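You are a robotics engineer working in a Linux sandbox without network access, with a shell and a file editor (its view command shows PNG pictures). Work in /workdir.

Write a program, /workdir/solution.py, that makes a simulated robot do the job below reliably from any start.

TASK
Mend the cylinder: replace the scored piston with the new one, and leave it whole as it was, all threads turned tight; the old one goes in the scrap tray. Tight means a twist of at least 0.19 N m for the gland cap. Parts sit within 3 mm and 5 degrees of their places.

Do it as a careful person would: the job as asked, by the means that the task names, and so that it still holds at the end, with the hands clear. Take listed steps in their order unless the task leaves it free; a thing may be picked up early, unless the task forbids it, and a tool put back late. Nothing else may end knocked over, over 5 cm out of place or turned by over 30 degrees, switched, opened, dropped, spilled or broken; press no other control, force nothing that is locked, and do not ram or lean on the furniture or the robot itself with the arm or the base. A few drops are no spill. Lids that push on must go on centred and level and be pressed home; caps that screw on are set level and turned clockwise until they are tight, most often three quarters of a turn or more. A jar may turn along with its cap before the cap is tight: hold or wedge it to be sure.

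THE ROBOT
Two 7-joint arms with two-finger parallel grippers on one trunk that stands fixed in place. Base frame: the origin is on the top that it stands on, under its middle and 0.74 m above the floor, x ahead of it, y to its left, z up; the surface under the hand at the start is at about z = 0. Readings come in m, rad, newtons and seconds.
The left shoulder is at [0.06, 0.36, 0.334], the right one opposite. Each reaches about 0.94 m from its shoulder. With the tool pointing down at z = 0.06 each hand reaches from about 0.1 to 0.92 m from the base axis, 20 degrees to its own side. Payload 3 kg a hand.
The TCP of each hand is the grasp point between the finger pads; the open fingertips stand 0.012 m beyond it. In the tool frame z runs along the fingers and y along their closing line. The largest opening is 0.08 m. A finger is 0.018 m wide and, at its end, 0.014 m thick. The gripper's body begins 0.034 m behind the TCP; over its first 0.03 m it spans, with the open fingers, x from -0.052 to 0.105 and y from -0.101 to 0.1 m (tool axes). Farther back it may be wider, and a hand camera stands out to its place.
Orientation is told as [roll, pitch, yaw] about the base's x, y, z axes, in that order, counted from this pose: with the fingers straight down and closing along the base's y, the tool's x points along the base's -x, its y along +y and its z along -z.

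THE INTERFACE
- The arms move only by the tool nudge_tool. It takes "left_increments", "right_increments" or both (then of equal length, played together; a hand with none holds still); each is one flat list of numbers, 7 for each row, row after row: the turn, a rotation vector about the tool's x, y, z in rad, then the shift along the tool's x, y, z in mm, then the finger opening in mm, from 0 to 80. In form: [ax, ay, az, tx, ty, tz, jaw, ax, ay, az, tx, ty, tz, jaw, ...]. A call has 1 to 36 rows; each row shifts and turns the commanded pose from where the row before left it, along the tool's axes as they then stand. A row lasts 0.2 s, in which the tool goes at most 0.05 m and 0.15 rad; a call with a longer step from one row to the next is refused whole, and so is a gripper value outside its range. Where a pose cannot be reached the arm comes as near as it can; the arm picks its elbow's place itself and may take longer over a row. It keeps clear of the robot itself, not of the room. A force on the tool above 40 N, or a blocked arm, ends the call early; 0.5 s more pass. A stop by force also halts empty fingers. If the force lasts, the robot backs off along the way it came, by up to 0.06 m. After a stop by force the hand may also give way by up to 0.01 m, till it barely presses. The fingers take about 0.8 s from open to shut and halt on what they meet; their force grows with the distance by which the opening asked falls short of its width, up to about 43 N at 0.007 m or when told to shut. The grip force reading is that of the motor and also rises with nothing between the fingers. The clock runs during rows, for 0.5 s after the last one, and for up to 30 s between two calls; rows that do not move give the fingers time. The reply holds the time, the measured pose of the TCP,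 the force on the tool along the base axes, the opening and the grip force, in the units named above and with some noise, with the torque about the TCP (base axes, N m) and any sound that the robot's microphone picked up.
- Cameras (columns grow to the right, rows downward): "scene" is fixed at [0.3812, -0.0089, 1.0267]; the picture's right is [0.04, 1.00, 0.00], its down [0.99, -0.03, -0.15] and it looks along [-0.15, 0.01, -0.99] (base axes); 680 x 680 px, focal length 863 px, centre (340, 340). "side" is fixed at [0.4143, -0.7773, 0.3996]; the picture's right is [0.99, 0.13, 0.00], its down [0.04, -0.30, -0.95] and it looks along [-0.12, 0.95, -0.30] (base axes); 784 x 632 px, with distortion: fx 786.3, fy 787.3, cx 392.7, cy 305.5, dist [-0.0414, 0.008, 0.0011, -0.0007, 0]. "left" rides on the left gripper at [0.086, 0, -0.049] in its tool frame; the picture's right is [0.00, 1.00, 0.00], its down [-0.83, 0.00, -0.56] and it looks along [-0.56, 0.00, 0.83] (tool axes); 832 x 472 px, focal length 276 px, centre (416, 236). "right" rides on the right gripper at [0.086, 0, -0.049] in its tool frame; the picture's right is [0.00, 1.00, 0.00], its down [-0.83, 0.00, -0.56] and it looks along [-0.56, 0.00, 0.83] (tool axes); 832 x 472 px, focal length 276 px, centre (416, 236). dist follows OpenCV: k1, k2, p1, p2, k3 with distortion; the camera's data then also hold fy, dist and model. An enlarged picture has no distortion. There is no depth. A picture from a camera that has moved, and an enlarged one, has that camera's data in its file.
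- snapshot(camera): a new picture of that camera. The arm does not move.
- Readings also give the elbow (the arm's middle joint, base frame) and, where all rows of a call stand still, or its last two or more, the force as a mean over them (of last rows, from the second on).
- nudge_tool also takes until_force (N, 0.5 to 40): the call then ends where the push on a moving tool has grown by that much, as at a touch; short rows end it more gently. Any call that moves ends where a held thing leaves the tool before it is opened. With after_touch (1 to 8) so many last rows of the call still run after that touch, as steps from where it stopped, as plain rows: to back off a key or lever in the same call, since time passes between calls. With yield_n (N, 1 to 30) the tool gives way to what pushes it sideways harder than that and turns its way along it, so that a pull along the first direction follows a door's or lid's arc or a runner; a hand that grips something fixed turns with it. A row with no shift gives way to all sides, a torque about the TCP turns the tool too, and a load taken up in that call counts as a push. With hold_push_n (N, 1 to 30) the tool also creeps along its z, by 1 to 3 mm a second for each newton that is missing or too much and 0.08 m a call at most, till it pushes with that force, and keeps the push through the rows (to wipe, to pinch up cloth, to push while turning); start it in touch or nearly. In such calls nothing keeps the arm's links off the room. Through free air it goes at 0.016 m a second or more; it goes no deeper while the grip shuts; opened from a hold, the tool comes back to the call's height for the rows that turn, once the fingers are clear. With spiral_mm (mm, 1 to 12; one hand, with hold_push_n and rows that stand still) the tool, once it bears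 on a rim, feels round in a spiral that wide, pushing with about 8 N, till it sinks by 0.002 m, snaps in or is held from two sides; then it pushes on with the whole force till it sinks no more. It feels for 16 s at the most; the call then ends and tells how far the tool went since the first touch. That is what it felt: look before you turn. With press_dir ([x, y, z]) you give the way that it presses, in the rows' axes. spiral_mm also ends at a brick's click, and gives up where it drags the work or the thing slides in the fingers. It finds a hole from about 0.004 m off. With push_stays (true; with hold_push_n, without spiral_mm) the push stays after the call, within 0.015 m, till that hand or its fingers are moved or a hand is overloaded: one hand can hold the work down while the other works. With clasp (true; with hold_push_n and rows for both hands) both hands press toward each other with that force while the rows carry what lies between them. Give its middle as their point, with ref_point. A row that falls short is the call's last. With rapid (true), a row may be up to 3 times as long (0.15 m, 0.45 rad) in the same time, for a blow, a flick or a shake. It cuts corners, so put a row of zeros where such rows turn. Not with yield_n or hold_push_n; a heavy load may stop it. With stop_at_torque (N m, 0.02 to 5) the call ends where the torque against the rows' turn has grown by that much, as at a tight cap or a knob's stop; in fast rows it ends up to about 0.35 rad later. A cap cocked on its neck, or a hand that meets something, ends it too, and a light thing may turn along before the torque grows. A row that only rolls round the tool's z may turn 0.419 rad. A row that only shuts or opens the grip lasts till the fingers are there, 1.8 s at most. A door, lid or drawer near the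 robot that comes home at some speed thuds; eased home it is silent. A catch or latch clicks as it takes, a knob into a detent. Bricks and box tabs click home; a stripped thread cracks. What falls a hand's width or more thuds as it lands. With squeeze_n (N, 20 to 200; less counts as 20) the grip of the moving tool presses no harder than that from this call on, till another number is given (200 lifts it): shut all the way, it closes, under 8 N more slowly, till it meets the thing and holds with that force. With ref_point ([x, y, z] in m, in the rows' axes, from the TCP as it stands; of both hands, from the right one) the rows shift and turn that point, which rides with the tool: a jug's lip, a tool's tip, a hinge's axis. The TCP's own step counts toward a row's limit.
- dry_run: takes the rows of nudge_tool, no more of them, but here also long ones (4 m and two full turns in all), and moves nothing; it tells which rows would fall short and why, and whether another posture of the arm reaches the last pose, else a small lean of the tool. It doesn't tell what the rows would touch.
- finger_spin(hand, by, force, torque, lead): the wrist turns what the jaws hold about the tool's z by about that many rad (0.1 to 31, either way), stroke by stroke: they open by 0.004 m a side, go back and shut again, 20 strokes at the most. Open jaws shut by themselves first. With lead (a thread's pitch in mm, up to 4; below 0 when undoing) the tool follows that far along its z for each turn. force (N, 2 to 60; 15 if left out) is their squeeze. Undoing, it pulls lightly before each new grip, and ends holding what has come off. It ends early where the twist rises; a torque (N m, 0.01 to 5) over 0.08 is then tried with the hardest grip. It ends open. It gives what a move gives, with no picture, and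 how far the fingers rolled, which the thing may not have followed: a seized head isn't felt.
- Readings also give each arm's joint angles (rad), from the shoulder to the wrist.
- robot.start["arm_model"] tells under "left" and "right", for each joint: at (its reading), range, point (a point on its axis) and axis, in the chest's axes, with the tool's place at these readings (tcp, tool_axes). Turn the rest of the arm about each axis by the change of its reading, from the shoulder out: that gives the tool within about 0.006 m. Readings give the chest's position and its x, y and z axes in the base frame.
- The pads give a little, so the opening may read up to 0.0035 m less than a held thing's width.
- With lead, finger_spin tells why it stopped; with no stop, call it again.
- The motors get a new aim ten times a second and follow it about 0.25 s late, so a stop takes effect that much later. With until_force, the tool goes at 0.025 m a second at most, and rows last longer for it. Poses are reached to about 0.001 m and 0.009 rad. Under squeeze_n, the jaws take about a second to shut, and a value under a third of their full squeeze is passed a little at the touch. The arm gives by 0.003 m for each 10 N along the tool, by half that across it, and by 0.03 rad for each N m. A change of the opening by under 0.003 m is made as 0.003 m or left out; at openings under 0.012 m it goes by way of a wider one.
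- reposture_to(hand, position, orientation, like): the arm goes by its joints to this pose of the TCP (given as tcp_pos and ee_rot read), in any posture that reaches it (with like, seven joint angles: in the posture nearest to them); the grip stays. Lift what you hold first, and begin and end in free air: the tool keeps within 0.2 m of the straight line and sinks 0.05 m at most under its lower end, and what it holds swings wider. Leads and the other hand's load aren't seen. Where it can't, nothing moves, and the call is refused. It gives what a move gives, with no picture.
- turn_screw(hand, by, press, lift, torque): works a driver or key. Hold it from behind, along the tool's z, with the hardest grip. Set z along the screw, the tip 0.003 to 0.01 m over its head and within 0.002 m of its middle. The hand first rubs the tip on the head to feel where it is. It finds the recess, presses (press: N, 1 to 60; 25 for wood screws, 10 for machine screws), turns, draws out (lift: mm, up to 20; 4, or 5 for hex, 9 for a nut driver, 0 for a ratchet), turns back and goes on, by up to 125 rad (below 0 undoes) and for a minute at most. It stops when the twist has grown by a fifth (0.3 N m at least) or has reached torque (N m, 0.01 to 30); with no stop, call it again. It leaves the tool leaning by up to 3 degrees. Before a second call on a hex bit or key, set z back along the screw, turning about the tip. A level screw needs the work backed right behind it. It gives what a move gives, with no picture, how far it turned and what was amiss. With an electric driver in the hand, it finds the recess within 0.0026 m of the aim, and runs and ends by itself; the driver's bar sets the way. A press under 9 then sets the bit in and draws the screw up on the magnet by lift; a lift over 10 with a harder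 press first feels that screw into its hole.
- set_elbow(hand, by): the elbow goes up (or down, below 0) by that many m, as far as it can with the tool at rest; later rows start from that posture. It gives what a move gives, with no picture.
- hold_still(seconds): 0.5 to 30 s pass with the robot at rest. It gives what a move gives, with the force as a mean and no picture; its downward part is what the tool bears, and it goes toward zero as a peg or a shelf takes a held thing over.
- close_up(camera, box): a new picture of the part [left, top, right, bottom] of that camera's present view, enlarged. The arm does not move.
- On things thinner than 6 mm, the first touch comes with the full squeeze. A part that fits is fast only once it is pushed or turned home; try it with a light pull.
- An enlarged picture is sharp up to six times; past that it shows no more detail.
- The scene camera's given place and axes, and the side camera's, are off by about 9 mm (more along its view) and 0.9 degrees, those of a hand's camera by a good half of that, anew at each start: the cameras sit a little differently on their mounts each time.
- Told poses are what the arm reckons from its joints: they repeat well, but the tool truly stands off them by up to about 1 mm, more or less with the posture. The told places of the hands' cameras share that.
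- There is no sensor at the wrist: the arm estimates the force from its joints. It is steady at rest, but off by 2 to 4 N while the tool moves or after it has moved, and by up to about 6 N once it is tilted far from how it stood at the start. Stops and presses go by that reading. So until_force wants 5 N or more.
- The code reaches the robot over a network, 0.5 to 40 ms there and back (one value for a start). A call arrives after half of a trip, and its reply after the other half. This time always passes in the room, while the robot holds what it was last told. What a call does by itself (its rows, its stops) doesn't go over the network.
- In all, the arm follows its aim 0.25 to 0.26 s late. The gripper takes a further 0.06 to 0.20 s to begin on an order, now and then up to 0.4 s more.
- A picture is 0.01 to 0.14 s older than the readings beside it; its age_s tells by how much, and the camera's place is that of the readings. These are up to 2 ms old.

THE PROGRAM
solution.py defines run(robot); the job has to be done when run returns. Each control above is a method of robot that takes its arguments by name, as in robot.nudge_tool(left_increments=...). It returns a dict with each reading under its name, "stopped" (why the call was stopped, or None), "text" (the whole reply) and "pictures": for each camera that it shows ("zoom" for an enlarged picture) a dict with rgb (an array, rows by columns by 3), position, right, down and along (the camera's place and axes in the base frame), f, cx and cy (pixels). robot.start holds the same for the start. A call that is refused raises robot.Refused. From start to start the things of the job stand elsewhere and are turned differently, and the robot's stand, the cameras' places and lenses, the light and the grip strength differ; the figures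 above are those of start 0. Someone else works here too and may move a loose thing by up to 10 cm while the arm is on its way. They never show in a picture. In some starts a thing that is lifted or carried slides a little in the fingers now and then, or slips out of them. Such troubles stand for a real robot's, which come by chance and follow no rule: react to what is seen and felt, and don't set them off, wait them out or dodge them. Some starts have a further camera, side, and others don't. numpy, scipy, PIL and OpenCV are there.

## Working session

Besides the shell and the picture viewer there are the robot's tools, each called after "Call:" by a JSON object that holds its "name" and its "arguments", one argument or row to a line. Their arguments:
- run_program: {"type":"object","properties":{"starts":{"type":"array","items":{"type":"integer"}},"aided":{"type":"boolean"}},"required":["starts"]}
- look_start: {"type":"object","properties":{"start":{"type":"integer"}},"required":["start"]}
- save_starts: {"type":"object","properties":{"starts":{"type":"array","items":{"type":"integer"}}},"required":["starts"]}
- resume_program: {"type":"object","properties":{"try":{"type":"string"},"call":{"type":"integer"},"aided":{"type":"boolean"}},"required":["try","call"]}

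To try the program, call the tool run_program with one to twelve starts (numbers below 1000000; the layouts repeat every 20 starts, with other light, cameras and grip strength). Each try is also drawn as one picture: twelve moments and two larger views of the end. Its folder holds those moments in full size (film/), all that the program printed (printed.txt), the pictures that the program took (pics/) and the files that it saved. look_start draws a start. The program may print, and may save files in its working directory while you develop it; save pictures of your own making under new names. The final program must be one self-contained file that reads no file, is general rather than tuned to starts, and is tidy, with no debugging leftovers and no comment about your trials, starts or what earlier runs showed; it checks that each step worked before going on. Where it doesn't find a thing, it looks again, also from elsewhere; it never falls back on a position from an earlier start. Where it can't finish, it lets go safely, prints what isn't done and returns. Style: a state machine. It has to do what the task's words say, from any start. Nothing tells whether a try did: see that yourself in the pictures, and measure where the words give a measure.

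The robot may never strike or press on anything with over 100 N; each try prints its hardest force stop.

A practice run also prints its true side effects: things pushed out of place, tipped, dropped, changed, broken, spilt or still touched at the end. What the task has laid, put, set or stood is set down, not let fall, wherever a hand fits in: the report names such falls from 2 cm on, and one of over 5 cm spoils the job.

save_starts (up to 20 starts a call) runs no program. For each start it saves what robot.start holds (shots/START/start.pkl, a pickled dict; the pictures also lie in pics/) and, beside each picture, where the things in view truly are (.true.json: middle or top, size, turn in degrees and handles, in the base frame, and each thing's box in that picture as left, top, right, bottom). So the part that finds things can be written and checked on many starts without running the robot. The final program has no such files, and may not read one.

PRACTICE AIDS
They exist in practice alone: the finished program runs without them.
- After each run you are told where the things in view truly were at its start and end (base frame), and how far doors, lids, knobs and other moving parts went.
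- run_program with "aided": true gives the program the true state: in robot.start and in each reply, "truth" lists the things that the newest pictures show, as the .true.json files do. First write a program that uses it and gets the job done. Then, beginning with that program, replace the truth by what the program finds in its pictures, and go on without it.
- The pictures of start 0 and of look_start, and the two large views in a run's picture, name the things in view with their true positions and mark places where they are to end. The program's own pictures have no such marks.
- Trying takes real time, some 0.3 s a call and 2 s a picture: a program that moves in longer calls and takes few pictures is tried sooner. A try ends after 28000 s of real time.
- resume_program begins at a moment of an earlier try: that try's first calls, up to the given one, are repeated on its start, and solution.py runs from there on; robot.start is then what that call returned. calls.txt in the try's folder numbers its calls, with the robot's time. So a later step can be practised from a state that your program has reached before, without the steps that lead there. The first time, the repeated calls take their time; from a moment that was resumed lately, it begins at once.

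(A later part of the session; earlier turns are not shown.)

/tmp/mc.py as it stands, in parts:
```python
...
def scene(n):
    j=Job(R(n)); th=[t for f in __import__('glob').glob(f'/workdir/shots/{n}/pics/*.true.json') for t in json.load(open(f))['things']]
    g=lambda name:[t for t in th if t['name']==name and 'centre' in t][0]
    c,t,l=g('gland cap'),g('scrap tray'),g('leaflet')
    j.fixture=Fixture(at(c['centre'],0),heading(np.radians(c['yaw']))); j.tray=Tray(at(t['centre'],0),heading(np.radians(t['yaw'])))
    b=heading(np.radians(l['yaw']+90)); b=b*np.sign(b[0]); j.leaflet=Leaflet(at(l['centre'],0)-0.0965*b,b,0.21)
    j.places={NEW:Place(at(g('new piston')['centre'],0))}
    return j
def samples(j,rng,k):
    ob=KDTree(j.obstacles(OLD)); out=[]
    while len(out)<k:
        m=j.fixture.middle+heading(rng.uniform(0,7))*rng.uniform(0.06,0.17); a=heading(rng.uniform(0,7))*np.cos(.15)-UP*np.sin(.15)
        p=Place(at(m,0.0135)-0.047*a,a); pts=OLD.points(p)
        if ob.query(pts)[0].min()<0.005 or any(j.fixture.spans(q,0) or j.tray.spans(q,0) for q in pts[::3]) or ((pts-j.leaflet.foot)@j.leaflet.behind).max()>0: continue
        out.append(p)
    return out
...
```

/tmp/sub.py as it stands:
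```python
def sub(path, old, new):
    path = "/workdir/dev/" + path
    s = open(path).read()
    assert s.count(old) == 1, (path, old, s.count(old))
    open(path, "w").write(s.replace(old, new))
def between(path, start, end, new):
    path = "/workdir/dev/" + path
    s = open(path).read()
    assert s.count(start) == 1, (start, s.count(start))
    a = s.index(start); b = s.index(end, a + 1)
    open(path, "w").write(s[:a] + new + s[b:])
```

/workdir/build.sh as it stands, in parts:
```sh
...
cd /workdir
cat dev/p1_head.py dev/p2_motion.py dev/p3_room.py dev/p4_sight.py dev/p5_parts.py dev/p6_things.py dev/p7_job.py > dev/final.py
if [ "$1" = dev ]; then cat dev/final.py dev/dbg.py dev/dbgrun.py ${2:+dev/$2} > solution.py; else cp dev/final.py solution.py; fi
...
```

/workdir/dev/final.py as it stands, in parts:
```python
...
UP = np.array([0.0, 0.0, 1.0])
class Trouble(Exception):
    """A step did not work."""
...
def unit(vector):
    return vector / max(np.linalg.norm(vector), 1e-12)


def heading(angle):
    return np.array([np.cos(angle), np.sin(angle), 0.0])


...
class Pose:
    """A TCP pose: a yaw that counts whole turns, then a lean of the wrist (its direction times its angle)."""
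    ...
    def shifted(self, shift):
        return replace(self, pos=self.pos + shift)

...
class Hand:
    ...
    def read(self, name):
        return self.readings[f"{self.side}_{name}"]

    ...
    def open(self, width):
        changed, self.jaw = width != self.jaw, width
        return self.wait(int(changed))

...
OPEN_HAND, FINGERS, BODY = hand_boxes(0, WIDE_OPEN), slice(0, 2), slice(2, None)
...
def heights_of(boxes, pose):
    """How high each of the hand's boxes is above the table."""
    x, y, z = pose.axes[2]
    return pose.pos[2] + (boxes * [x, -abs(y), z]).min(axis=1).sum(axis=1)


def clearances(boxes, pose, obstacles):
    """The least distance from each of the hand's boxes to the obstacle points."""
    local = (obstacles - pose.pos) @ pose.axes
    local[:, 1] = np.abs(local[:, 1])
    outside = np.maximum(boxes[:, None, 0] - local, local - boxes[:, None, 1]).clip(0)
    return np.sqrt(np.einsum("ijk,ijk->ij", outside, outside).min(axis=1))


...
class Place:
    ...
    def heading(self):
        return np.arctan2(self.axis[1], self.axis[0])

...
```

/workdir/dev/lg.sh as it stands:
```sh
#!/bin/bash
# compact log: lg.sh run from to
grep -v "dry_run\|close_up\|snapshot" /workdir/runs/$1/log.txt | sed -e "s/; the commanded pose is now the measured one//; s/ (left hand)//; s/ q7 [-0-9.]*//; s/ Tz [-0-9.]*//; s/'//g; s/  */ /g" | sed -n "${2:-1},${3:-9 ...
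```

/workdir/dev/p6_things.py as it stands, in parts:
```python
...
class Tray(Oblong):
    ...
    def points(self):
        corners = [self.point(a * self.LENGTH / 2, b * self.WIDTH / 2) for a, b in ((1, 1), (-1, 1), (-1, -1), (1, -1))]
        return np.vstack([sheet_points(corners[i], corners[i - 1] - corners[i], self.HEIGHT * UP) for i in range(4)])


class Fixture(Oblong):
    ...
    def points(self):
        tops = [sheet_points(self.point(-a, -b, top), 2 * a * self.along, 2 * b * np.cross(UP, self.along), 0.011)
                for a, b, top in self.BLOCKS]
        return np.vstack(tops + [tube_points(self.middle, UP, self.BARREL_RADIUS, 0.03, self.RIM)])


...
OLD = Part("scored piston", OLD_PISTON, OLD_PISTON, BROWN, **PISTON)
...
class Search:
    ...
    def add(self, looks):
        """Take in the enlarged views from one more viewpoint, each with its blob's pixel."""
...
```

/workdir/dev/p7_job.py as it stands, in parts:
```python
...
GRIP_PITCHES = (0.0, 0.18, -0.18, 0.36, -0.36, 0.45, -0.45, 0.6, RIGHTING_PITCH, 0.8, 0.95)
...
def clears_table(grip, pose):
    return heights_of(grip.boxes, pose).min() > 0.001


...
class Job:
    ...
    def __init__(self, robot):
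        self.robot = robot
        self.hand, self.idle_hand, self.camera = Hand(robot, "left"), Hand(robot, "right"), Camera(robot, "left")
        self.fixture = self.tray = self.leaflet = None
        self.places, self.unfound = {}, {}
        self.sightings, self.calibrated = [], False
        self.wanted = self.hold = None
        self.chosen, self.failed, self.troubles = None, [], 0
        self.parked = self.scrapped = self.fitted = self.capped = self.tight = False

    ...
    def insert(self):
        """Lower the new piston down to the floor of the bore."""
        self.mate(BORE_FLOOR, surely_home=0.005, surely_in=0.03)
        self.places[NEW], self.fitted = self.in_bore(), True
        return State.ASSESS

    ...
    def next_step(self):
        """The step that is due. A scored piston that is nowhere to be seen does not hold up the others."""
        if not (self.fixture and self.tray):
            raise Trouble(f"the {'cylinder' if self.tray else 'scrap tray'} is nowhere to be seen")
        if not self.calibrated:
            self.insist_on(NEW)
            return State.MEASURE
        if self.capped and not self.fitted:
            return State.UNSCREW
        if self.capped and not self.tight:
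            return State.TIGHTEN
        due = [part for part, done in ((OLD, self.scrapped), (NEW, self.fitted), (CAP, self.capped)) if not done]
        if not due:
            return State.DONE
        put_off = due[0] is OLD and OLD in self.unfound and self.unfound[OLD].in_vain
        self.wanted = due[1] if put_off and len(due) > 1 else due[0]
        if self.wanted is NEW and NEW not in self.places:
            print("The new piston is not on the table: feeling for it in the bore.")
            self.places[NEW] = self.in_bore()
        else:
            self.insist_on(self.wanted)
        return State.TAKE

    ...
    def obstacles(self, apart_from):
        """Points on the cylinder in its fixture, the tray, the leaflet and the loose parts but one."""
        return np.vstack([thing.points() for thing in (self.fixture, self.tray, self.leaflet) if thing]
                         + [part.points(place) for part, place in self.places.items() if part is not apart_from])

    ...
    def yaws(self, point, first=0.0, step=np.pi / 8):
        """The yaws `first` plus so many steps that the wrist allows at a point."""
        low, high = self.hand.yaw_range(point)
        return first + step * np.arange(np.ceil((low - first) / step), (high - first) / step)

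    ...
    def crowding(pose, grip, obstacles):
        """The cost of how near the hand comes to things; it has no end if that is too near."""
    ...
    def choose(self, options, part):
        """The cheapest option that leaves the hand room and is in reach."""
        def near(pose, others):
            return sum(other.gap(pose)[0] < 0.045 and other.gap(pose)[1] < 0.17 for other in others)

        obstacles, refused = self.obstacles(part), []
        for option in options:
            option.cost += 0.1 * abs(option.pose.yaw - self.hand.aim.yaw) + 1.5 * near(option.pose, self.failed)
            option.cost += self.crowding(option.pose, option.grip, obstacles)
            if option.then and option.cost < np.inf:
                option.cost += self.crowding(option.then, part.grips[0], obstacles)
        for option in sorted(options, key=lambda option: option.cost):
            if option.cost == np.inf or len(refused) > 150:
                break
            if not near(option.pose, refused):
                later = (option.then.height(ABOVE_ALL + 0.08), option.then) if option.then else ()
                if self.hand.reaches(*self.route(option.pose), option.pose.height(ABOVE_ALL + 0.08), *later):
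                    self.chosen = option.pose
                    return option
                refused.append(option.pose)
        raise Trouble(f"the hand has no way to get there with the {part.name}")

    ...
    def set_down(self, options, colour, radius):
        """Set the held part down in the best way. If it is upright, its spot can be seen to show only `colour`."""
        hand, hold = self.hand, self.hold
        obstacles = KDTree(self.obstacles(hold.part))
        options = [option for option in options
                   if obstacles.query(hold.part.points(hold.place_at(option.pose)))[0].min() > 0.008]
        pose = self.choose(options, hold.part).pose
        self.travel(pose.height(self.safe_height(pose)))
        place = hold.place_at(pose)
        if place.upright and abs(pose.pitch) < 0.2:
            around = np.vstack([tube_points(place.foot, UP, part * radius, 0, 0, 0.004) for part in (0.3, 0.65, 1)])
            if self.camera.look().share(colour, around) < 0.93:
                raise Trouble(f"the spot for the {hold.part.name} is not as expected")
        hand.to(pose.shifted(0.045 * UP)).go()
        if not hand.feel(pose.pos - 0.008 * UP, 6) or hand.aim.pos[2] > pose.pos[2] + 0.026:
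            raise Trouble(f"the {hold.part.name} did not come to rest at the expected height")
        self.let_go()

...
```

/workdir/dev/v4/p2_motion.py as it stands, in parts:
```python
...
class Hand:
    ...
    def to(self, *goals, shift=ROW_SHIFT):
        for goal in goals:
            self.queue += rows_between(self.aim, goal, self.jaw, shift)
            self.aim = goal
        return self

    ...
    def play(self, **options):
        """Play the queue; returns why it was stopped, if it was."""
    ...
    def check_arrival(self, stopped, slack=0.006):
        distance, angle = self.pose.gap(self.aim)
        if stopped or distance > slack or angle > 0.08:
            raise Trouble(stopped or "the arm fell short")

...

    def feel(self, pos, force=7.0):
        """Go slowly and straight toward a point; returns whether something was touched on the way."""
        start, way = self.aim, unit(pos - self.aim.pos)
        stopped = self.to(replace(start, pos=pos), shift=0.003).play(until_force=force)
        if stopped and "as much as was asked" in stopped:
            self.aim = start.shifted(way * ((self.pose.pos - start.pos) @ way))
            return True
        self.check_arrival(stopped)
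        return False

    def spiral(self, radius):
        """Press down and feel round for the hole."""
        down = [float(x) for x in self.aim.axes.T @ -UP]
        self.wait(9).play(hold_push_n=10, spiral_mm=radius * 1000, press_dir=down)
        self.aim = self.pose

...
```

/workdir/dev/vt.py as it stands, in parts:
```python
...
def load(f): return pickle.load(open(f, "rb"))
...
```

```bash
cd /workdir; python3 - <<'E'
import json,glob
for n in range(20):
    th=[t for f in glob.glob(f'/workdir/shots/{n}/pics/*.true.json') for t in json.load(open(f))['things']]
    print(n, {t['name']:(t['centre'][:2],t['yaw']) for t in th if 'centre' in t})
E
```

```text
0 {'new piston': ([0.381, -0.172], 179.0), 'gland cap': ([0.285, 0.0], -90.0), 'scored piston': ([0.285, 0.0], -90.0), 'leaflet': ([0.601, -0.064], -71.0), 'scrap tray': ([0.32, 0.22], -90.0)}
1 {'new piston': ([0.256, -0.097], 63.0), 'gland cap': ([0.335, 0.0], -90.0), 'scored piston': ([0.335, 0.0], -90.0), 'leaflet': ([0.623, -0.053], -101.0), 'scrap tray': ([0.37, 0.22], -90.0)}
2 {'new piston': ([0.226, -0.187], -146.0), 'gland cap': ([0.285, 0.0], -90.0), 'scored piston': ([0.285, 0.0], -90.0), 'leaflet': ([0.557, -0.1], -107.0)}
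3 {'new piston': ([0.276, -0.196], 123.0), 'gland cap': ([0.335, -0.05], -90.0), 'scored piston': ([0.335, -0.05], -90.0), 'leaflet': ([0.594, -0.018], -75.0), 'scrap tray': ([0.37, 0.17], -90.0)}
4 {'new piston': ([0.174, -0.254], -82.0), 'gland cap': ([0.285, -0.1], -90.0), 'scored piston': ([0.285, -0.1], -90.0), 'leaflet': ([0.555, -0.104], -77.0)}
5 {'new piston': ([0.34, -0.274], -86.0), 'gland cap': ([0.235, -0.1], -90.0), 'scored piston': ([0.235, -0.1], -90.0), 'leaflet': ([0.54, -0.179], -99.0), 'scrap tray': ([0.27, 0.12], -90.0)}
6 {'new piston': ([0.286, -0.237], -153.0), 'gland cap': ([0.285, 0.0], -90.0), 'scored piston': ([0.285, 0.0], -90.0), 'leaflet': ([0.6, 0.05], -106.0), 'scrap tray': ([0.32, 0.22], -90.0)}
7 {'new piston': ([0.313, -0.177], 158.0), 'gland cap': ([0.335, -0.05], -90.0), 'scored piston': ([0.335, -0.05], -90.0), 'leaflet': ([0.644, 0.017], -92.0), 'scrap tray': ([0.37, 0.17], -90.0)}
8 {'new piston': ([0.373, -0.07], 2.0), 'gland cap': ([0.285, 0.05], -90.0), 'scored piston': ([0.285, 0.05], -90.0), 'leaflet': ([0.556, 0.114], -90.0), 'scrap tray': ([0.32, 0.27], -90.0)}
9 {'new piston': ([0.363, -0.161], 96.0), 'gland cap': ([0.335, -0.05], -90.0), 'scored piston': ([0.335, -0.05], -90.0), 'leaflet': ([0.593, -0.168], -93.0), 'scrap tray': ([0.37, 0.17], -90.0)}
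10 {'new piston': ([0.415, -0.124], 164.0), 'gland cap': ([0.335, -0.05], -90.0), 'scored piston': ([0.335, -0.05], -90.0), 'leaflet': ([0.594, 0.007], -83.0), 'scrap tray': ([0.37, 0.17], -90.0)}
11 {'new piston': ([0.38, -0.256], -132.0), 'gland cap': ([0.285, -0.1], -90.0), 'scored piston': ([0.285, -0.1], -90.0), 'leaflet': ([0.576, -0.061], -103.0), 'scrap tray': ([0.32, 0.12], -90.0)}
12 {'new piston': ([0.446, -0.182], 90.0), 'gland cap': ([0.335, -0.05], -90.0), 'scored piston': ([0.335, -0.05], -90.0), 'leaflet': ([0.631, -0.156], -97.0), 'scrap tray': ([0.37, 0.17], -90.0)}
13 {'new piston': ([0.23, -0.202], 123.0), 'gland cap': ([0.335, -0.05], -90.0), 'scored piston': ([0.335, -0.05], -90.0), 'leaflet': ([0.513, -0.179], -92.0), 'scrap tray': ([0.37, 0.17], -90.0)}
14 {'new piston': ([0.249, -0.195], 17.0), 'gland cap': ([0.235, -0.1], -90.0), 'scored piston': ([0.235, -0.1], -90.0), 'leaflet': ([0.521, -0.02], -83.0), 'scrap tray': ([0.27, 0.12], -90.0)}
15 {'new piston': ([0.406, -0.198], 57.0), 'gland cap': ([0.335, -0.05], -90.0), 'scored piston': ([0.335, -0.05], -90.0), 'leaflet': ([0.639, 0.047], -103.0), 'scrap tray': ([0.37, 0.17], -90.0)}
16 {'new piston': ([0.364, -0.177], 0.0), 'gland cap': ([0.335, -0.05], -90.0), 'scored piston': ([0.335, -0.05], -90.0), 'leaflet': ([0.626, 0.064], -87.0), 'scrap tray': ([0.37, 0.17], -90.0)}
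17 {'new piston': ([0.36, -0.187], 54.0), 'gland cap': ([0.335, -0.05], -90.0), 'scored piston': ([0.335, -0.05], -90.0), 'leaflet': ([0.643, -0.144], -79.0), 'scrap tray': ([0.37, 0.17], -90.0)}
18 {'new piston': ([0.449, -0.025], -172.0), 'gland cap': ([0.335, 0.0], -90.0), 'scored piston': ([0.335, 0.0], -90.0), 'leaflet': ([0.609, -0.077], -87.0), 'scrap tray': ([0.37, 0.22], -90.0)}
19 {'new piston': ([0.313, -0.15], -23.0), 'gland cap': ([0.335, 0.0], -90.0), 'scored piston': ([0.335, 0.0], -90.0), 'scrap tray': ([0.37, 0.22], -90.0), 'leaflet': ([0.605, 0.057], -82.0)}
```

```bash
cd /workdir; python3 - <<'E'
s=open('/tmp/mc.py').read()
s=s.replace("c,t,l=g('gland cap'),g('scrap tray'),g('leaflet')","c,l=g('gland cap'),g('leaflet'); t=dict(centre=np.add(c['centre'],[.035,.22,0]),yaw=-90)")
open('/tmp/mc.py','w').write(s)
E
time python3 /tmp/mc.py
```

```text
500 {'sq': 44, 'skew': 15}
[(3, [0.015, -0.091], 1), (4, [0.11, 0.036], 32), (9, [0.082, -0.086], -113), (9, [0.107, -0.041], 52), (9, [0.081, 0.009], 87), (10, [0.14, 0.051], 102), (10, [0.098, 0.045], 73), (10, [0.113, -0.011], -123), (11, [0.109, -0.081], 58), (12, [0.15, -0.069], 49), (15, [0.031, -0.093], -177), (15, [0.087, -0.117], 145), (18, [0.104, 0.033], 53), (18, [0.122, 0.074], 62), (18, [0.106, 0.049], 65)]
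real	0m26.816s
user	0m26.755s
sys	0m0.200s
```

```bash
cd /workdir; cat > /tmp/mc2.py <<'E'
import sys; sys.path.insert(0,'/tmp')
from mc import *
def opts(j,place,rolls,pitches,rodskews,shallows=(0,.004,.007)):
    own=OLD.points(place)
    for grip in OLD.grips:
        point, square = place.point(grip.height), place.heading + np.pi / 2 * bool(grip.aside)
        sk=rodskews if grip.width==0.014 else (0,grip.skew/2,grip.skew)
        for s in {x*k for x in sk for k in (1,-1)}:
          for yaw in j.yaws(point,square+s,np.pi):
            for pitch,roll,sh in product(pitches,rolls,shallows if not grip.aside else (0,)):
                pose=Pose(point+grip.aside*UP,yaw,pitch*heading(yaw)[:2]+roll*heading(yaw+np.pi/2)[:2])
                pose=pose.shifted(UP*max(sh,0.0025-heights_of(grip.boxes,pose)[0]))
                if pose.pos[2]-point[2]-grip.aside>0.011: continue
                if not clears_table(grip,pose) or clearances(grip.boxes,pose,own)[BODY].min()<0.004: continue
                yield pose,grip
P=GRIP_PITCHES
tot=0; bad={}
for n in range(20):
    j=scene(n); rng=np.random.default_rng(n); S=samples(j,rng,25); j.places={}; ob=j.obstacles(OLD)
    for p in S:
        tot+=1
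        def ok(*a): return any(j.crowding(po,g,ob)<np.inf for po,g in opts(j,p,*a))
        if ok((0,),P,(0,.25,.5)): continue
        bad.setdefault('base',[]).append(n)
        for name,a in dict(roll=((0,.2,-.2),P,(0,.25,.5)),neg=((0,),P+(-.6,-.8),(0,.25,.5)),skew=((0,),P,(0,.25,.5,.75)),all=((0,.2,-.2),P+(-.6,-.8),(0,.25,.5,.75))).items():
            if not ok(*a): bad.setdefault(name,[]).append(n)
print(tot,bad)
E
time python3 /tmp/mc2.py
```

```text
500 {'base': [4], 'roll': [4], 'neg': [4], 'skew': [4], 'all': [4]}
real	0m26.137s
user	0m26.030s
sys	0m0.244s
```

```bash
cd /workdir; sed -i 's/j.places={}; ob/j.places={NEW:j.in_bore()}; ob/' /tmp/mc2.py; time python3 /tmp/mc2.py
```

```text
500 {'base': [4, 10], 'roll': [4, 10], 'neg': [4, 10], 'skew': [4, 10], 'all': [4, 10]}
real	0m33.563s
user	0m33.375s
sys	0m0.276s
```

```bash
cd /workdir; grep -n -B6 -A6 "passed its limit" runs/018_start17/log.txt | cut -c1-330 | head -70; grep -l "passed its limit" runs/*/log.txt
```

```text
42-== put_down wanted None cpu 2.0
43-32 dry_run every row is in reach
44-    choose  cost 1.55 pos [ 0.18  -0.04   0.016] yaw 0.39 pitch 0.00 grip (0.015, 0.054) then None 
45-33 l   t 56.4 [0.1801, -0.04, 0.151] [-0.004, 0.0, 0.391] F [2.1, 1.4, 0.2] Tz -0.1 op 0.0539 28.0 q7 1.655  
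46-34 snapshot {'camera': 'left'}
47-35 l   t 57.6 [0.1803, -0.0397, 0.0608] [0.0, 0.0, 0.391] F [0.6, 1.5, -0.4] Tz 0.04 op 0.0539 28.2 q7 1.773  
48:36 l  {'until_force': 6} t 61.5 [0.1804, -0.0401, 0.0169] [0.0, -0.002, 0.391] F [-0.1, 1.4, 0.3] Tz -0.04 op 0.0539 28.1 q7 1.77 stopped in row 17 (left hand): the force on the tool passed its limit at 40 N (the readings are from after the stop); the commanded pose is now the measured one ['stops so far: 1, the hardest at 40
49:   XXX Trouble('stopped in row 17 (left hand): the force on the tool passed its limit at 40 N (the readings are from after the stop); the commanded pose is now the measured one')
50-== recover wanted None cpu 2.6
51-37 l   t 62.2 [0.1804, -0.0403, 0.0166] [0.002, -0.002, 0.391] F [0.4, 1.2, 0.6] Tz -0.05 op 0.0539 28.0 q7 1.77  ['stops so far: 1, the hardest at 40 N']
52-38 l   t 64.3 [0.1802, -0.0399, 0.152] [0.002, 0.0, 0.389] F [0.4, 1.4, -1.7] Tz -0.08 op 0.0539 28.1 q7 1.662  ['stops so far: 1, the hardest at 40 N']
53-== assess wanted None cpu 2.6
54-39 l   t 68.0 [0.2999, -0.0296, 0.3602] [-0.005, 0.178, 0.004] F [0.0, 1.0, -0.5] Tz -0.03 op 0.0539 28.2 q7 0.92  ['stops so far: 1, the hardest at 40 N']
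55-   !!! gland cap world [ 0.181 -0.04   0.148] -> [ 0.3   -0.03   0.356] rel [-0.001 -0.     0.004] -> [-0.001 -0.     0.004] tilt 10 yaw -28.0
--
58-41 dry_run every row is in reach
59-    choose  cost 1.55 pos [ 0.18  -0.04   0.016] yaw 0.00 pitch 0.00 grip (0.015, 0.054) then None 
60-42 l   t 72.3 [0.1802, -0.0399, 0.1507] [0.0, 0.0, -0.005] F [-0.4, 1.8, 0.7] Tz 0.09 op 0.0539 27.3 q7 1.267  ['stops so far: 1, the hardest at 40 N']
61-   !!! gland cap world [ 0.3   -0.03   0.356] -> [ 0.181 -0.04   0.147] rel [-0.001 -0.     0.004] -> [-0.001 -0.     0.004] tilt 0 yaw -29.0
62-43 snapshot {'camera': 'left'}
63-44 l   t 73.5 [0.1804, -0.0403, 0.0611] [-0.001, 0.0, -0.005] F [0.3, 1.1, 0.8] Tz 0.0 op 0.0539 27.7 q7 1.353  ['stops so far: 1, the hardest at 40 N']
64:45 l  {'until_force': 6} t 77.3 [0.18, -0.0405, 0.0169] [0.0, 0.0, -0.005] F [1.6, 0.9, 1.3] Tz 0.12 op 0.0539 28.3 q7 1.389 stopped in row 17 (left hand): the force on the tool passed its limit at 40 N (the readings are from after the stop); the commanded pose is now the measured one ['stops so far: 2, the hardest at 40 N']
65:   XXX Trouble('stopped in row 17 (left hand): the force on the tool passed its limit at 40 N (the readings are from after the stop); the commanded pose is now the measured one')
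66-== recover wanted None cpu 3.2
67-46 l   t 78.0 [0.1799, -0.0403, 0.0169] [0.0, 0.0, -0.005] F [1.4, 1.3, -0.2] Tz 0.06 op 0.0539 27.9 q7 1.389  ['stops so far: 2, the hardest at 40 N']
68-47 l   t 80.2 [0.1795, -0.0405, 0.1518] [0.0, 0.0, -0.005] F [-0.9, 0.8, -2.6] Tz -0.06 op 0.0539 27.7 q7 1.267  ['stops so far: 2, the hardest at 40 N']
69-== assess wanted None cpu 3.2
70-48 l   t 83.9 [0.2997, -0.0303, 0.3593] [0.005, 0.183, 0.0] F [-0.1, 0.7, -0.9] Tz -0.08 op 0.0539 28.1 q7 0.908  ['stops so far: 2, the hardest at 40 N']
71-   !!! gland cap world [ 0.18  -0.041  0.148] -> [ 0.3   -0.031  0.356] rel [-0.001 -0.     0.004] -> [-0.001 -0.001  0.003] tilt 11 yaw -29.0
runs/014_start3/log.txt
runs/018_start17/log.txt
```

```bash
cd /workdir; cat > /tmp/e2.py <<'E'
import sys; sys.path.insert(0,'/tmp')
from sub import *
between("p2_motion.py", "    def feel(self", "    def spiral(self", '''    def feel(self, pos, force=7.0):
        """Go slowly and straight toward a point, and slower near it; returns whether something was touched."""
        start, way = self.aim, unit(pos - self.aim.pos)
        nearly = pos - way * min(0.014, np.linalg.norm(pos - start.pos))
        self.to(replace(start, pos=nearly), shift=0.003).to(replace(start, pos=pos), shift=0.0015)
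        stopped = self.play(until_force=force)
        if stopped and "the force on the tool" in stopped:
            self.aim = start.shifted(way * ((self.pose.pos - start.pos) @ way))
            return True
        self.check_arrival(stopped)
        return False

''')
sub("p7_job.py", '''        if not hand.feel(pose.pos - 0.008 * UP, 6) or hand.aim.pos[2] > pose.pos[2] + 0.026:
            raise Trouble(f"the {hold.part.name} did not come to rest at the expected height")
''', '''        if hand.feel(pose.pos - 0.008 * UP, 6) and hand.aim.pos[2] > pose.pos[2] + 0.026:
            raise Trouble(f"the {hold.part.name} met something on its way down")
''')
sub("p7_job.py", '''        self.wanted = self.hold = None
''', '''        self.wanted = self.blocked = self.hold = None
''')
sub("p7_job.py", '''        """The step that is due. A scored piston that is nowhere to be seen does not hold up the others."""''',
'''        """The step that is due. A scored piston that has fallen out of sight or reach does not hold up the others."""''')
sub("p7_job.py", '''        put_off = due[0] is OLD and OLD in self.unfound and self.unfound[OLD].in_vain
        self.wanted = due[1] if put_off and len(due) > 1 else due[0]
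''', '''        lost = OLD in self.unfound and self.unfound[OLD].in_vain
        hemmed_in = self.blocked is OLD and OLD in self.places and not self.places[OLD].in_bore
        self.wanted = due[1] if due[0] is OLD and (lost or hemmed_in) and len(due) > 1 else due[0]
''')
sub("p7_job.py", '''                    self.chosen = option.pose
                    return option
                refused.append(option.pose)
''', '''                    self.chosen, self.blocked = option.pose, None
                    return option
                refused.append(option.pose)
        self.blocked = part
''')
E
python3 /tmp/e2.py; grep -n "in_bore\|BORE_FLOOR" dev/p*.py; grep -h "stopped in row" runs/01[5-8]*/log.txt | sed -e 's/.*stopped in row [0-9]*//' | cut -c1-140 | sort | uniq -c | sort -rn | head -20
```

```text
dev/p7_job.py:5:BORE_FLOOR, CAP_HOME = 0.026, 0.074             # the heights of a piston's foot and of the tight cap's
dev/p7_job.py:120:    def in_bore(self):
dev/p7_job.py:121:        return Place(self.on_axis(BORE_FLOOR))
dev/p7_job.py:191:        if place.foot[2] != BORE_FLOOR:
dev/p7_job.py:240:        self.mate(BORE_FLOOR, surely_home=0.005, surely_in=0.03)
dev/p7_job.py:241:        self.places[NEW], self.fitted = self.in_bore(), True
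dev/p7_job.py:339:        hemmed_in = self.blocked is OLD and OLD in self.places and not self.places[OLD].in_bore
dev/p7_job.py:343:            self.places[NEW] = self.in_bore()
dev/p7_job.py:374:        in_bore = self.in_bore()
dev/p7_job.py:375:        tip = fit([self.camera.zoom(view, in_bore.point(OLD.length), 0.055)], OLD_TIP, in_bore, sideways(0.001))
dev/p7_job.py:376:        if tip.score > GOOD_MATCH and apart(tip.foot, in_bore.foot) < 0.005:
dev/p7_job.py:377:            self.places[OLD], self.scrapped = in_bore, False
    135  (left hand): TOUCH 
     34  (left hand): the torque grew by the amount asked; the commanded pose is now the measured one 
     24  (left hand): TOUCH ['head pan, tilt: [0.089, 1.066]']
     23  (left hand): the held thing left the tool; the commanded pose is now the measured one')
     22  (left hand): the held thing left the tool; the commanded pose is now the measured one 
      5  (left hand): the torque grew by the amount asked; the commanded pose is now the measured one ['head pan, tilt: [0.089, 1.066]']
      4  (left hand): the held thing left the tool; the commanded pose is now the measured one ['heard: thud']
      4  (left hand): the force on the tool passed its limit at 40 N (the readings are from after the stop); the commanded pose is now the measured 
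      4  (left hand): TOUCH ['stops so far: 2, the hardest at 40 N']
      2  (left hand): it sank and bears again, or is held from two sides; the commanded pose is now the measured one ['the left tool went since the 
      1  (left hand): the torque grew by the amount asked; the commanded pose is now the measured one ['stops so far: 2, the hardest at 40 N']
```

```bash
cd /workdir; dev/lg.sh 018_start13 | grep -n "^==\|XXX" | sed -n 18,45p
```

```text
142:== take wanted new piston cpu 28.5
153:== insert wanted new piston cpu 29.0
158: XXX Trouble(the held thing left the tool (injected))
159:== recover wanted new piston cpu 29.0
161:== assess wanted new piston cpu 29.0
207:== take wanted new piston cpu 41.6
211: XXX Trouble(the new piston is not where it was)
212:== recover wanted new piston cpu 41.9
215:== assess wanted new piston cpu 41.9
260: XXX Trouble(the new piston is nowhere to be seen)
261:== recover wanted new piston cpu 53.1
263:== assess wanted new piston cpu 53.1
311:== take wanted new piston cpu 65.8
322:== insert wanted new piston cpu 66.3
328:== assess wanted new piston cpu 66.3
332:== take wanted gland cap cpu 66.8
341:== seat wanted gland cap cpu 67.2
346: XXX Trouble(the held thing left the tool (injected))
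347:== recover wanted gland cap cpu 67.2
349:== assess wanted gland cap cpu 67.2
353:== take wanted gland cap cpu 67.7
362:== seat wanted gland cap cpu 68.1
367:== tighten wanted gland cap cpu 68.1
389:== assess wanted gland cap cpu 68.7
```

```bash
cd /workdir; dev/lg.sh 018_start13 153 215 170 | grep -v "scored\|gland"; dev/lg.sh 018_start13 215 322 170 | grep -v "scored\|gland\|fit_level"
```

```text
== insert wanted new piston cpu 29.0
 choose cost 0.06 pos [ 0.3362 -0.0495 0.106 ] yaw 0.00 pitch 0.00 grip (0.08, 0.014) then None 
 CHAOS drop new piston row 6
146 l t 177.0 [0.3173, -0.0793, 0.2151] [-0.004, 0.0, 0.0] F [-3.2, 0.6, 0.9] op 0.0 35.2 [head pan, tilt: [0.089, 1.066], heard: thud]
 !!! new piston world [ 0.23 -0.202 0.183] -> [ 0.295 -0.107 0.059] rel [0.002 0. 0.033] -> [ 0.022 -0.027 0.156] tilt 0 yaw 123.0
 XXX Trouble(the held thing left the tool (injected))
== recover wanted new piston cpu 29.0
147 l t 177.8 [0.3173, -0.0793, 0.215] [-0.004, 0.0, 0.0] F [-3.0, 0.6, 1.0] op 0.0 34.9 [head pan, tilt: [0.089, 1.066]]
== assess wanted new piston cpu 29.0
148 l t 180.3 [0.2997, -0.0307, 0.3601] [0.0, 0.178, 0.002] F [-1.2, -0.8, 0.7] op 0.0801 0.1 [head pan, tilt: [0.089, 1.066]]
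 cap_on_cylinder foot [ 0.3416 -0.0483 0.065 ] axis [0. 0. 1.] tilt 0 score 0.05 
 fit_level new piston foot [ 0.2969 -0.109 0. ] axis [0. 0. 1.] tilt 0 score 0.66 centre [ 0.2969 -0.109 0.047 ]
 fit_level new piston foot [ 0.3219 -0.0303 0. ] axis [0. 0. 1.] tilt 0 score 0.29 centre [ 0.3219 -0.0303 0.047 ]
 fit_level new piston foot [ 0.318 -0.07 0. ] axis [0. 0. 1.] tilt 0 score 0.28 centre [ 0.318 -0.07 0.047]
 fit_level new piston foot [ 0.3387 -0.0705 0. ] axis [0. 0. 1.] tilt 0 score 0.32 centre [ 0.3387 -0.0705 0.047 ]
 fit_fallen new piston foot [ 0.302 -0.1065 -0.0015] axis [-0.14 0.19 0.97] tilt 14 score 0.68 centre [ 0.2952 -0.0974 0.0441]
 fit_fallen new piston foot [ 0.3166 -0.0237 0.0103] axis [-0.25 -0.01 0.97] tilt 14 score 0.61 centre [ 0.3049 -0.0244 0.0559]
 fit_fallen new piston foot [ 0.3209 -0.073 0.0024] axis [-0.25 0.06 0.97] tilt 15 score 0.61 centre [ 0.3091 -0.0701 0.0478]
 fit_fallen new piston foot [ 0.3361 -0.0705 0.0103] axis [-0.39 0.04 0.92] tilt 23 score 0.43 centre [ 0.3178 -0.0686 0.0535]
158 l t 184.7 [0.3843, -0.1688, 0.3399] [0.005, 0.45, 0.0] F [-2.2, 0.0, 0.2] op 0.0801 0.0 [head pan, tilt: [0.089, 1.066]]
 fit_level new piston foot [ 0.2943 -0.1045 0. ] axis [0. 0. 1.] tilt 0 score 0.55 centre [ 0.2943 -0.1045 0.047 ]
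 fit_level new piston foot [ 0.3544 -0.0666 0. ] axis [0. 0. 1.] tilt 0 score 0.27 centre [ 0.3544 -0.0666 0.047 ]
 fit_level new piston foot [ 0.3246 -0.0359 0. ] axis [0. 0. 1.] tilt 0 score 0.22 centre [ 0.3246 -0.0359 0.047 ]
 fit_level new piston foot [ 0.3723 -0.0254 0. ] axis [0. 0. 1.] tilt 0 score 0.23 centre [ 0.3723 -0.0254 0.047 ]
 fit_level new piston foot [ 0.3161 -0.0665 0. ] axis [0. 0. 1.] tilt 0 score 0.29 centre [ 0.3161 -0.0665 0.047 ]
 fit_fallen new piston foot [ 0.2895 -0.0949 -0.0038] axis [ 0.08 -0.13 0.99] tilt 9 score 0.59 centre [ 0.2934 -0.101 0.0426]
 fit_fallen new piston foot [ 0.3606 -0.0754 0.0152] axis [-0.06 -0.25 0.97] tilt 15 score 0.82 centre [ 0.3578 -0.0873 0.0606]
 fit_fallen new piston foot [ 0.3034 -0.0084 -0.0216] axis [ 0.03 -0.34 0.94] tilt 20 score 0.75 centre [ 0.3046 -0.0246 0.0225]
 fit_fallen new piston foot [ 0.367 -0.0193 0.0008] axis [-0.05 -0.33 0.94] tilt 20 score 0.76 centre [ 0.3648 -0.0348 0.0451]
 fit_fallen new piston foot [ 0.3124 -0.0653 -0.0134] axis [ 0.04 -0.19 0.98] tilt 11 score 0.78 centre [ 0.3142 -0.0744 0.0327]
166 l t 190.5 [0.4443, 0.2322, 0.341] [0.004, 0.45, 0.0] F [-1.1, -0.2, -1.1] op 0.0801 0.0 [head pan, tilt: [0.089, 1.066]]
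 fit_level new piston foot [ 0.2887 -0.1179 0. ] axis [0. 0. 1.] tilt 0 score 0.59 centre [ 0.2887 -0.1179 0.047 ]
 fit_level new piston foot [ 0.314 -0.0332 0. ] axis [0. 0. 1.] tilt 0 score 0.21 centre [ 0.314 -0.0332 0.047 ]
 fit_level new piston foot [ 0.2635 -0.2026 0. ] axis [0. 0. 1.] tilt 0 score 0.09 centre [ 0.2635 -0.2026 0.047 ]
 fit_level new piston foot [ 0.3545 -0.0338 0. ] axis [0. 0. 1.] tilt 0 score 0.21 centre [ 0.3545 -0.0338 0.047 ]
 fit_level new piston foot [ 0.3123 -0.065 0. ] axis [0. 0. 1.] tilt 0 score 0.22 centre [ 0.3123 -0.065 0.047 ]
 fit_fallen new piston foot [ 0.2871 -0.1197 0.003 ] axis [0.16 0.26 0.95] tilt 18 score 0.68 centre [ 0.2947 -0.1077 0.0478]
 fit_fallen new piston foot [ 0.3098 -0.0421 -0.0042] axis [0.14 0.56 0.82] tilt 35 score 0.76 centre [ 0.3165 -0.016 0.0343]
 fit_fallen new piston foot [ 0.2561 -0.22 -0.0218] axis [0.18 0.7 0.69] tilt 46 score 0.57 centre [ 0.2645 -0.1871 0.0106]
 fit_fallen new piston foot [ 0.351 -0.0448 -0.0007] axis [0.09 0.56 0.82] tilt 34 score 0.73 centre [ 0.3554 -0.0186 0.0381]
 fit_fallen new piston foot [ 0.3043 -0.0785 0.0292] axis [ 0.13 0.22 -0.97] tilt 165 score 0.04 centre [ 0.3104 -0.0682 -0.0162]
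174 l t 196.7 [0.4842, 0.0011, 0.36] [0.005, 0.653, 0.002] F [-1.9, 0.8, 2.1] op 0.0801 0.1 [head pan, tilt: [0.089, 1.066]]
 fit_level new piston foot [ 0.2894 -0.1094 0. ] axis [0. 0. 1.] tilt 0 score 0.76 centre [ 0.2894 -0.1094 0.047 ]
 fit_level new piston foot [ 0.3194 -0.0379 0. ] axis [0. 0. 1.] tilt 0 score 0.20 centre [ 0.3194 -0.0379 0.047 ]
 fit_level new piston foot [ 0.3484 -0.0774 0. ] axis [0. 0. 1.] tilt 0 score 0.27 centre [ 0.3484 -0.0774 0.047 ]
 fit_level new piston foot [ 0.3424 -0.0286 0. ] axis [0. 0. 1.] tilt 0 score 0.27 centre [ 0.3424 -0.0286 0.047 ]
 fit_level new piston foot [ 0.2469 -0.1342 0. ] axis [0. 0. 1.] tilt 0 score 0.10 centre [ 0.2469 -0.1342 0.047 ]
 fit_fallen new piston foot [ 0.2901 -0.1093 0.0003] axis [-0.01 -0. 1. ] tilt 1 score 0.78 centre [ 0.2896 -0.1094 0.0473]
 fit_jointly new piston foot [ 0.2878 -0.1107 0.0135] axis [0.3 0.22 0.93] tilt 22 score 0.78 centre [ 0.3019 -0.1004 0.0571]
 fit_fallen new piston foot [ 0.3046 -0.0287 -0.0042] axis [0.29 0.08 0.95] tilt 17 score 0.71 centre [ 0.318 -0.0248 0.0407]
 fit_fallen new piston foot [ 0.3481 -0.0796 -0.0062] axis [0.21 0.13 0.97] tilt 14 score 0.66 centre [ 0.3579 -0.0735 0.0394]
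 fit_fallen new piston foot [ 0.3483 -0.0278 -0.0117] axis [0.23 0.08 0.97] tilt 14 score 0.71 centre [ 0.3593 -0.0239 0.0338]
 fit_fallen new piston foot [ 0.2532 -0.1418 -0.0133] axis [0.39 0.25 0.88] tilt 28 score 0.56 centre [ 0.2718 -0.1299 0.0281]
== take wanted new piston cpu 41.6
 choose cost 0.77 pos [ 0.3118 -0.0931 0.0877] yaw 0.63 pitch 0.18 grip (0.08, 0.014) then None 
182 l t 203.6 [0.3123, -0.0923, 0.14] [0.007, 0.182, 0.634] F [-1.6, -0.3, 0.5] op 0.0801 0.2 [head pan, tilt: [0.089, 1.066]]
 fit_level new piston foot [ 0.2909 -0.1088 0.0135] axis [0.35 0.14 0.93] tilt 22 score 0.41 centre [ 0.3071 -0.1024 0.0571]
 XXX Trouble(the new piston is not where it was)
== recover wanted new piston cpu 41.9
185 l t 204.6 [0.3119, -0.0925, 0.1402] [0.007, 0.182, 0.632] F [-2.4, -0.3, -0.1] op 0.0801 0.0 [head pan, tilt: [0.089, 1.066]]
186 l t 205.3 [0.3119, -0.0922, 0.1485] [0.009, 0.182, 0.632] F [-2.5, -0.7, -0.8] op 0.0801 0.1 [head pan, tilt: [0.089, 1.066]]
== assess wanted new piston cpu 41.9
== assess wanted new piston cpu 41.9
187 l t 207.5 [0.2982, -0.0297, 0.3598] [-0.004, 0.178, 0.002] F [-1.3, -2.0, -0.6] op 0.0801 0.1 [head pan, tilt: [0.089, 1.066]]
 cap_on_cylinder foot [ 0.3426 -0.0477 0.0627] axis [0. 0. 1.] tilt 0 score 0.05 
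 fit_fallen new piston foot [ 0.2974 -0.1122 -0.0052] axis [-0.2 0.17 0.96] tilt 15 score 0.67 centre [ 0.2879 -0.1041 0.0401]
 fit_fallen new piston foot [ 0.3216 -0.0251 -0.0001] axis [-0.26 0.02 0.97] tilt 15 score 0.64 centre [ 0.3096 -0.0239 0.0453]
 fit_fallen new piston foot [ 0.3176 -0.0709 0.0015] axis [-0.25 0.06 0.97] tilt 15 score 0.60 centre [ 0.3058 -0.0681 0.0469]
 fit_fallen new piston foot [ 0.342 -0.073 -0.0018] axis [-0.18 0.04 0.98] tilt 10 score 0.49 centre [ 0.3336 -0.0713 0.0444]
 fit_fallen new piston foot [0.289 0.1548 0.0371] axis [ 0.82 -0.17 0.55] tilt 57 score 0.16 centre [0.3275 0.1467 0.0628]
198 l t 212.8 [0.3196, -0.2074, 0.34] [0.0, 0.447, 0.002] F [-2.2, 0.9, 0.0] op 0.0801 0.1 [head pan, tilt: [0.089, 1.066]]
 fit_fallen new piston foot [ 0.3194 -0.0213 0.0086] axis [-0.09 -0.37 0.93] tilt 22 score 0.74 centre [ 0.3151 -0.0385 0.0521]
 fit_fallen new piston foot [ 0.3004 -0.0984 -0.0293] axis [ 0.03 -0.18 0.98] tilt 10 score 0.57 centre [ 0.3018 -0.1067 0.017 ]
 fit_fallen new piston foot [ 0.3655 -0.0662 0.0048] axis [-0.23 -0.33 0.92] tilt 24 score 0.74 centre [ 0.3548 -0.0818 0.0479]
 fit_fallen new piston foot [ 0.3112 -0.0623 -0.0155] axis [-0.13 -0.3 0.95] tilt 19 score 0.77 centre [ 0.305 -0.0762 0.029 ]
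205 l t 218.1 [0.3788, 0.1942, 0.34] [-0.002, 0.447, 0.003] F [-3.0, 1.3, 1.3] op 0.0801 0.0 [head pan, tilt: [0.089, 1.066]]
 fit_fallen new piston foot [ 0.3121 -0.0362 0.0034] axis [-0. 0.47 0.89] tilt 28 score 0.76 centre [ 0.3121 -0.0143 0.045 ]
 fit_fallen new piston foot [ 0.2917 -0.1165 0.0013] axis [0.02 0.09 1. ] tilt 5 score 0.81 centre [ 0.2928 -0.1125 0.0481]
 fit_fallen new piston foot [ 0.2787 -0.197 -0.0075] axis [0.05 0.68 0.73] tilt 43 score 0.56 centre [ 0.2811 -0.1652 0.027 ]
 fit_fallen new piston foot [0.5845 0.0197 0.0232] axis [-0.51 0.32 0.8 ] tilt 37 score 0.78 centre [0.5607 0.0345 0.0609]
 fit_fallen new piston foot [ 0.3148 -0.0665 0.024 ] axis [0.01 0.51 0.86] tilt 31 score 0.66 centre [ 0.3152 -0.0425 0.0644]
213 l t 223.9 [0.4207, -0.0368, 0.3606] [0.0, 0.646, -0.002] F [-3.6, 1.2, 0.0] op 0.0801 0.1 [head pan, tilt: [0.089, 1.066]]
 fit_fallen new piston foot [ 0.2902 -0.1103 0.0071] axis [0.18 0.16 0.97] tilt 14 score 0.87 centre [ 0.2986 -0.1028 0.0527]
 fit_fallen new piston foot [ 0.3548 -0.0783 0.0075] axis [0.05 0.11 0.99] tilt 7 score 0.61 centre [ 0.3569 -0.0733 0.0542]
 fit_fallen new piston foot [ 0.3536 -0.0249 -0.0074] axis [0.06 0.01 1. ] tilt 3 score 0.61 centre [ 0.3563 -0.0244 0.0395]
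 fit_fallen new piston foot [ 0.3039 -0.0192 -0.0089] axis [ 0.15 -0. 0.99] tilt 9 score 0.75 centre [ 0.3111 -0.0192 0.0375]
 fit_fallen new piston foot [ 0.3042 -0.0815 -0.0268] axis [0.13 0.08 0.99] tilt 9 score 0.75 centre [ 0.3105 -0.078 0.0196]
 XXX Trouble(the new piston is nowhere to be seen)
== recover wanted new piston cpu 53.1
220 l t 227.2 [0.4208, -0.0365, 0.3606] [0.0, 0.644, -0.002] F [-3.6, 1.3, 0.1] op 0.0801 0.1 [head pan, tilt: [0.089, 1.066]]
== assess wanted new piston cpu 53.1
221 l t 228.8 [0.2998, -0.0307, 0.3608] [-0.002, 0.178, 0.007] F [0.4, 0.5, 0.0] op 0.0801 0.1 [head pan, tilt: [0.089, 1.066]]
 cap_on_cylinder foot [ 0.3415 -0.0522 0.0667] axis [0. 0. 1.] tilt 0 score 0.05 
 fit_fallen new piston foot [ 0.2973 -0.1094 0.0035] axis [-0.03 0.05 1. ] tilt 4 score 0.74 centre [ 0.2958 -0.1069 0.0504]
 fit_fallen new piston foot [ 0.3128 -0.0249 0.0161] axis [-0.21 0.03 0.98] tilt 12 score 0.65 centre [ 0.303 -0.0233 0.062 ]
 fit_fallen new piston foot [ 0.313 -0.0729 0.0128] axis [-0.24 0.08 0.97] tilt 15 score 0.65 centre [ 0.3015 -0.0691 0.0583]
 fit_fallen new piston foot [ 0.3367 -0.0643 0.0197] axis [-0.18 -0. 0.98] tilt 11 score 0.47 centre [ 0.3281 -0.0644 0.0659]
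 fit_fallen new piston foot [0.3119 0.1945 0.0311] axis [ 0.01 -0. -1. ] tilt 179 score 0.03 centre [ 0.3124 0.1944 -0.0159]
232 l t 234.1 [0.3944, -0.2214, 0.3395] [0.0, 0.452, 0.002] F [-2.4, 0.2, 0.4] op 0.0801 0.2 [head pan, tilt: [0.089, 1.066]]
 fit_fallen new piston foot [ 0.2913 -0.0993 -0.0167] axis [ 0.19 -0. 0.98] tilt 11 score 0.65 centre [ 0.3002 -0.0994 0.0294]
 fit_fallen new piston foot [ 0.36 -0.0713 0.0091] axis [-0.04 -0.37 0.93] tilt 22 score 0.79 centre [ 0.358 -0.0886 0.0527]
 fit_fallen new piston foot [ 0.3147 -0.0299 0.0209] axis [ 0.08 -0.39 0.92] tilt 24 score 0.74 centre [ 0.3186 -0.0484 0.0639]
 fit_fallen new piston foot [ 0.3585 -0.0182 -0.0035] axis [-0.02 -0.39 0.92] tilt 23 score 0.68 centre [ 0.3574 -0.0365 0.0398]
 fit_fallen new piston foot [ 0.3166 -0.0674 0.0216] axis [ 0.09 -0.35 0.93] tilt 21 score 0.85 centre [ 0.3209 -0.0838 0.0654]
240 l t 240.2 [0.4525, 0.1796, 0.3405] [-0.002, 0.452, 0.002] F [-3.0, 2.8, 1.2] op 0.0801 0.0 [head pan, tilt: [0.089, 1.066]]
 fit_fallen new piston foot [ 0.2884 -0.1147 0.004 ] axis [0.12 0.12 0.99] tilt 10 score 0.68 centre [ 0.2942 -0.1092 0.0503]
 fit_fallen new piston foot [ 0.3047 -0.0399 -0.0053] axis [0.16 0.46 0.87] tilt 29 score 0.76 centre [ 0.3124 -0.0184 0.0358]
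 fit_fallen new piston foot [ 0.2584 -0.1916 -0.0105] axis [0.22 0.65 0.73] tilt 43 score 0.56 centre [ 0.2687 -0.1613 0.0239]
 fit_fallen new piston foot [ 0.3568 -0.045 -0.004 ] axis [0.11 0.48 0.87] tilt 29 score 0.67 centre [ 0.362 -0.0226 0.037 ]
 fit_fallen new piston foot [0.5656 0.014 0.0096] axis [-0.23 0.4 0.89] tilt 28 score 0.48 centre [0.5549 0.033 0.0513]
248 l t 245.5 [0.4933, -0.0511, 0.3597] [-0.002, 0.654, 0.003] F [-2.1, -0.3, -0.7] op 0.0801 0.2 [head pan, tilt: [0.089, 1.066]]
 fit_fallen new piston foot [ 0.2899 -0.1078 -0.0009] axis [-0.01 0. 1. ] tilt 1 score 0.75 centre [ 0.2894 -0.1077 0.0461]
 fit_jointly new piston foot [ 0.2938 -0.1064 0.0125] axis [0. 0. 1.] tilt 0 score 0.65 centre [ 0.2938 -0.1064 0.0595]
 fit_fallen new piston foot [ 0.3475 -0.0246 -0.0129] axis [ 0.24 -0.01 0.97] tilt 14 score 0.67 centre [ 0.3589 -0.0253 0.0327]
 fit_fallen new piston foot [ 0.3497 -0.0789 -0.0088] axis [0.26 0.05 0.96] tilt 15 score 0.75 centre [ 0.3618 -0.0763 0.0366]
 fit_fallen new piston foot [ 0.3465 -0.0372 0.0133] axis [-0.81 -0.36 -0.46] tilt 117 score 0.15 centre [ 0.3084 -0.0543 -0.0084]
 fit_fallen new piston foot [ 0.3037 -0.0163 -0.0027] axis [ 0.28 -0.04 0.96] tilt 17 score 0.78 centre [ 0.317 -0.0184 0.0423]
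== take wanted new piston cpu 65.8
 choose cost 0.00 pos [ 0.2938 -0.1064 0.0925] yaw 0.00 pitch 0.00 grip (0.08, 0.014) then None 
256 l t 252.2 [0.294, -0.1063, 0.1449] [-0.002, -0.001, 0.003] F [-1.0, -1.5, -1.7] op 0.0801 0.1 [head pan, tilt: [0.089, 1.066]]
259 l t 253.3 [0.297, -0.107, 0.145] [-0.002, 0.0, 0.003] F [-0.6, 0.6, 0.2] op 0.0801 0.1 [head pan, tilt: [0.089, 1.066]]
262 l t 254.4 [0.2969, -0.107, 0.145] [-0.002, 0.0, 0.003] F [-0.6, 0.6, 0.2] op 0.0801 0.0 [head pan, tilt: [0.089, 1.066]]
263 l t 255.5 [0.2969, -0.107, 0.1449] [-0.002, 0.0, 0.003] F [-0.7, 0.6, 0.4] op 0.0304 0.0 [head pan, tilt: [0.089, 1.066]]
264 l {until_force: 7.0} t 259.7 [0.2972, -0.1071, 0.0926] [-0.002, 0.0, 0.003] F [-2.0, -1.8, 0.5] op 0.0304 0.0 [head pan, tilt: [0.089, 1.066]]
265 l {squeeze_n: 200} t 260.8 [0.2971, -0.107, 0.0926] [-0.002, -0.001, 0.003] F [-2.0, -1.4, 0.3] op 0.0136 45.3 [head pan, tilt: [0.089, 1.066]]
266 l t 262.8 [0.2967, -0.1066, 0.2148] [-0.002, 0.0, 0.003] F [-0.3, -1.5, -2.3] op 0.0136 45.3 [head pan, tilt: [0.089, 1.066]]
== insert wanted new piston cpu 66.3
```

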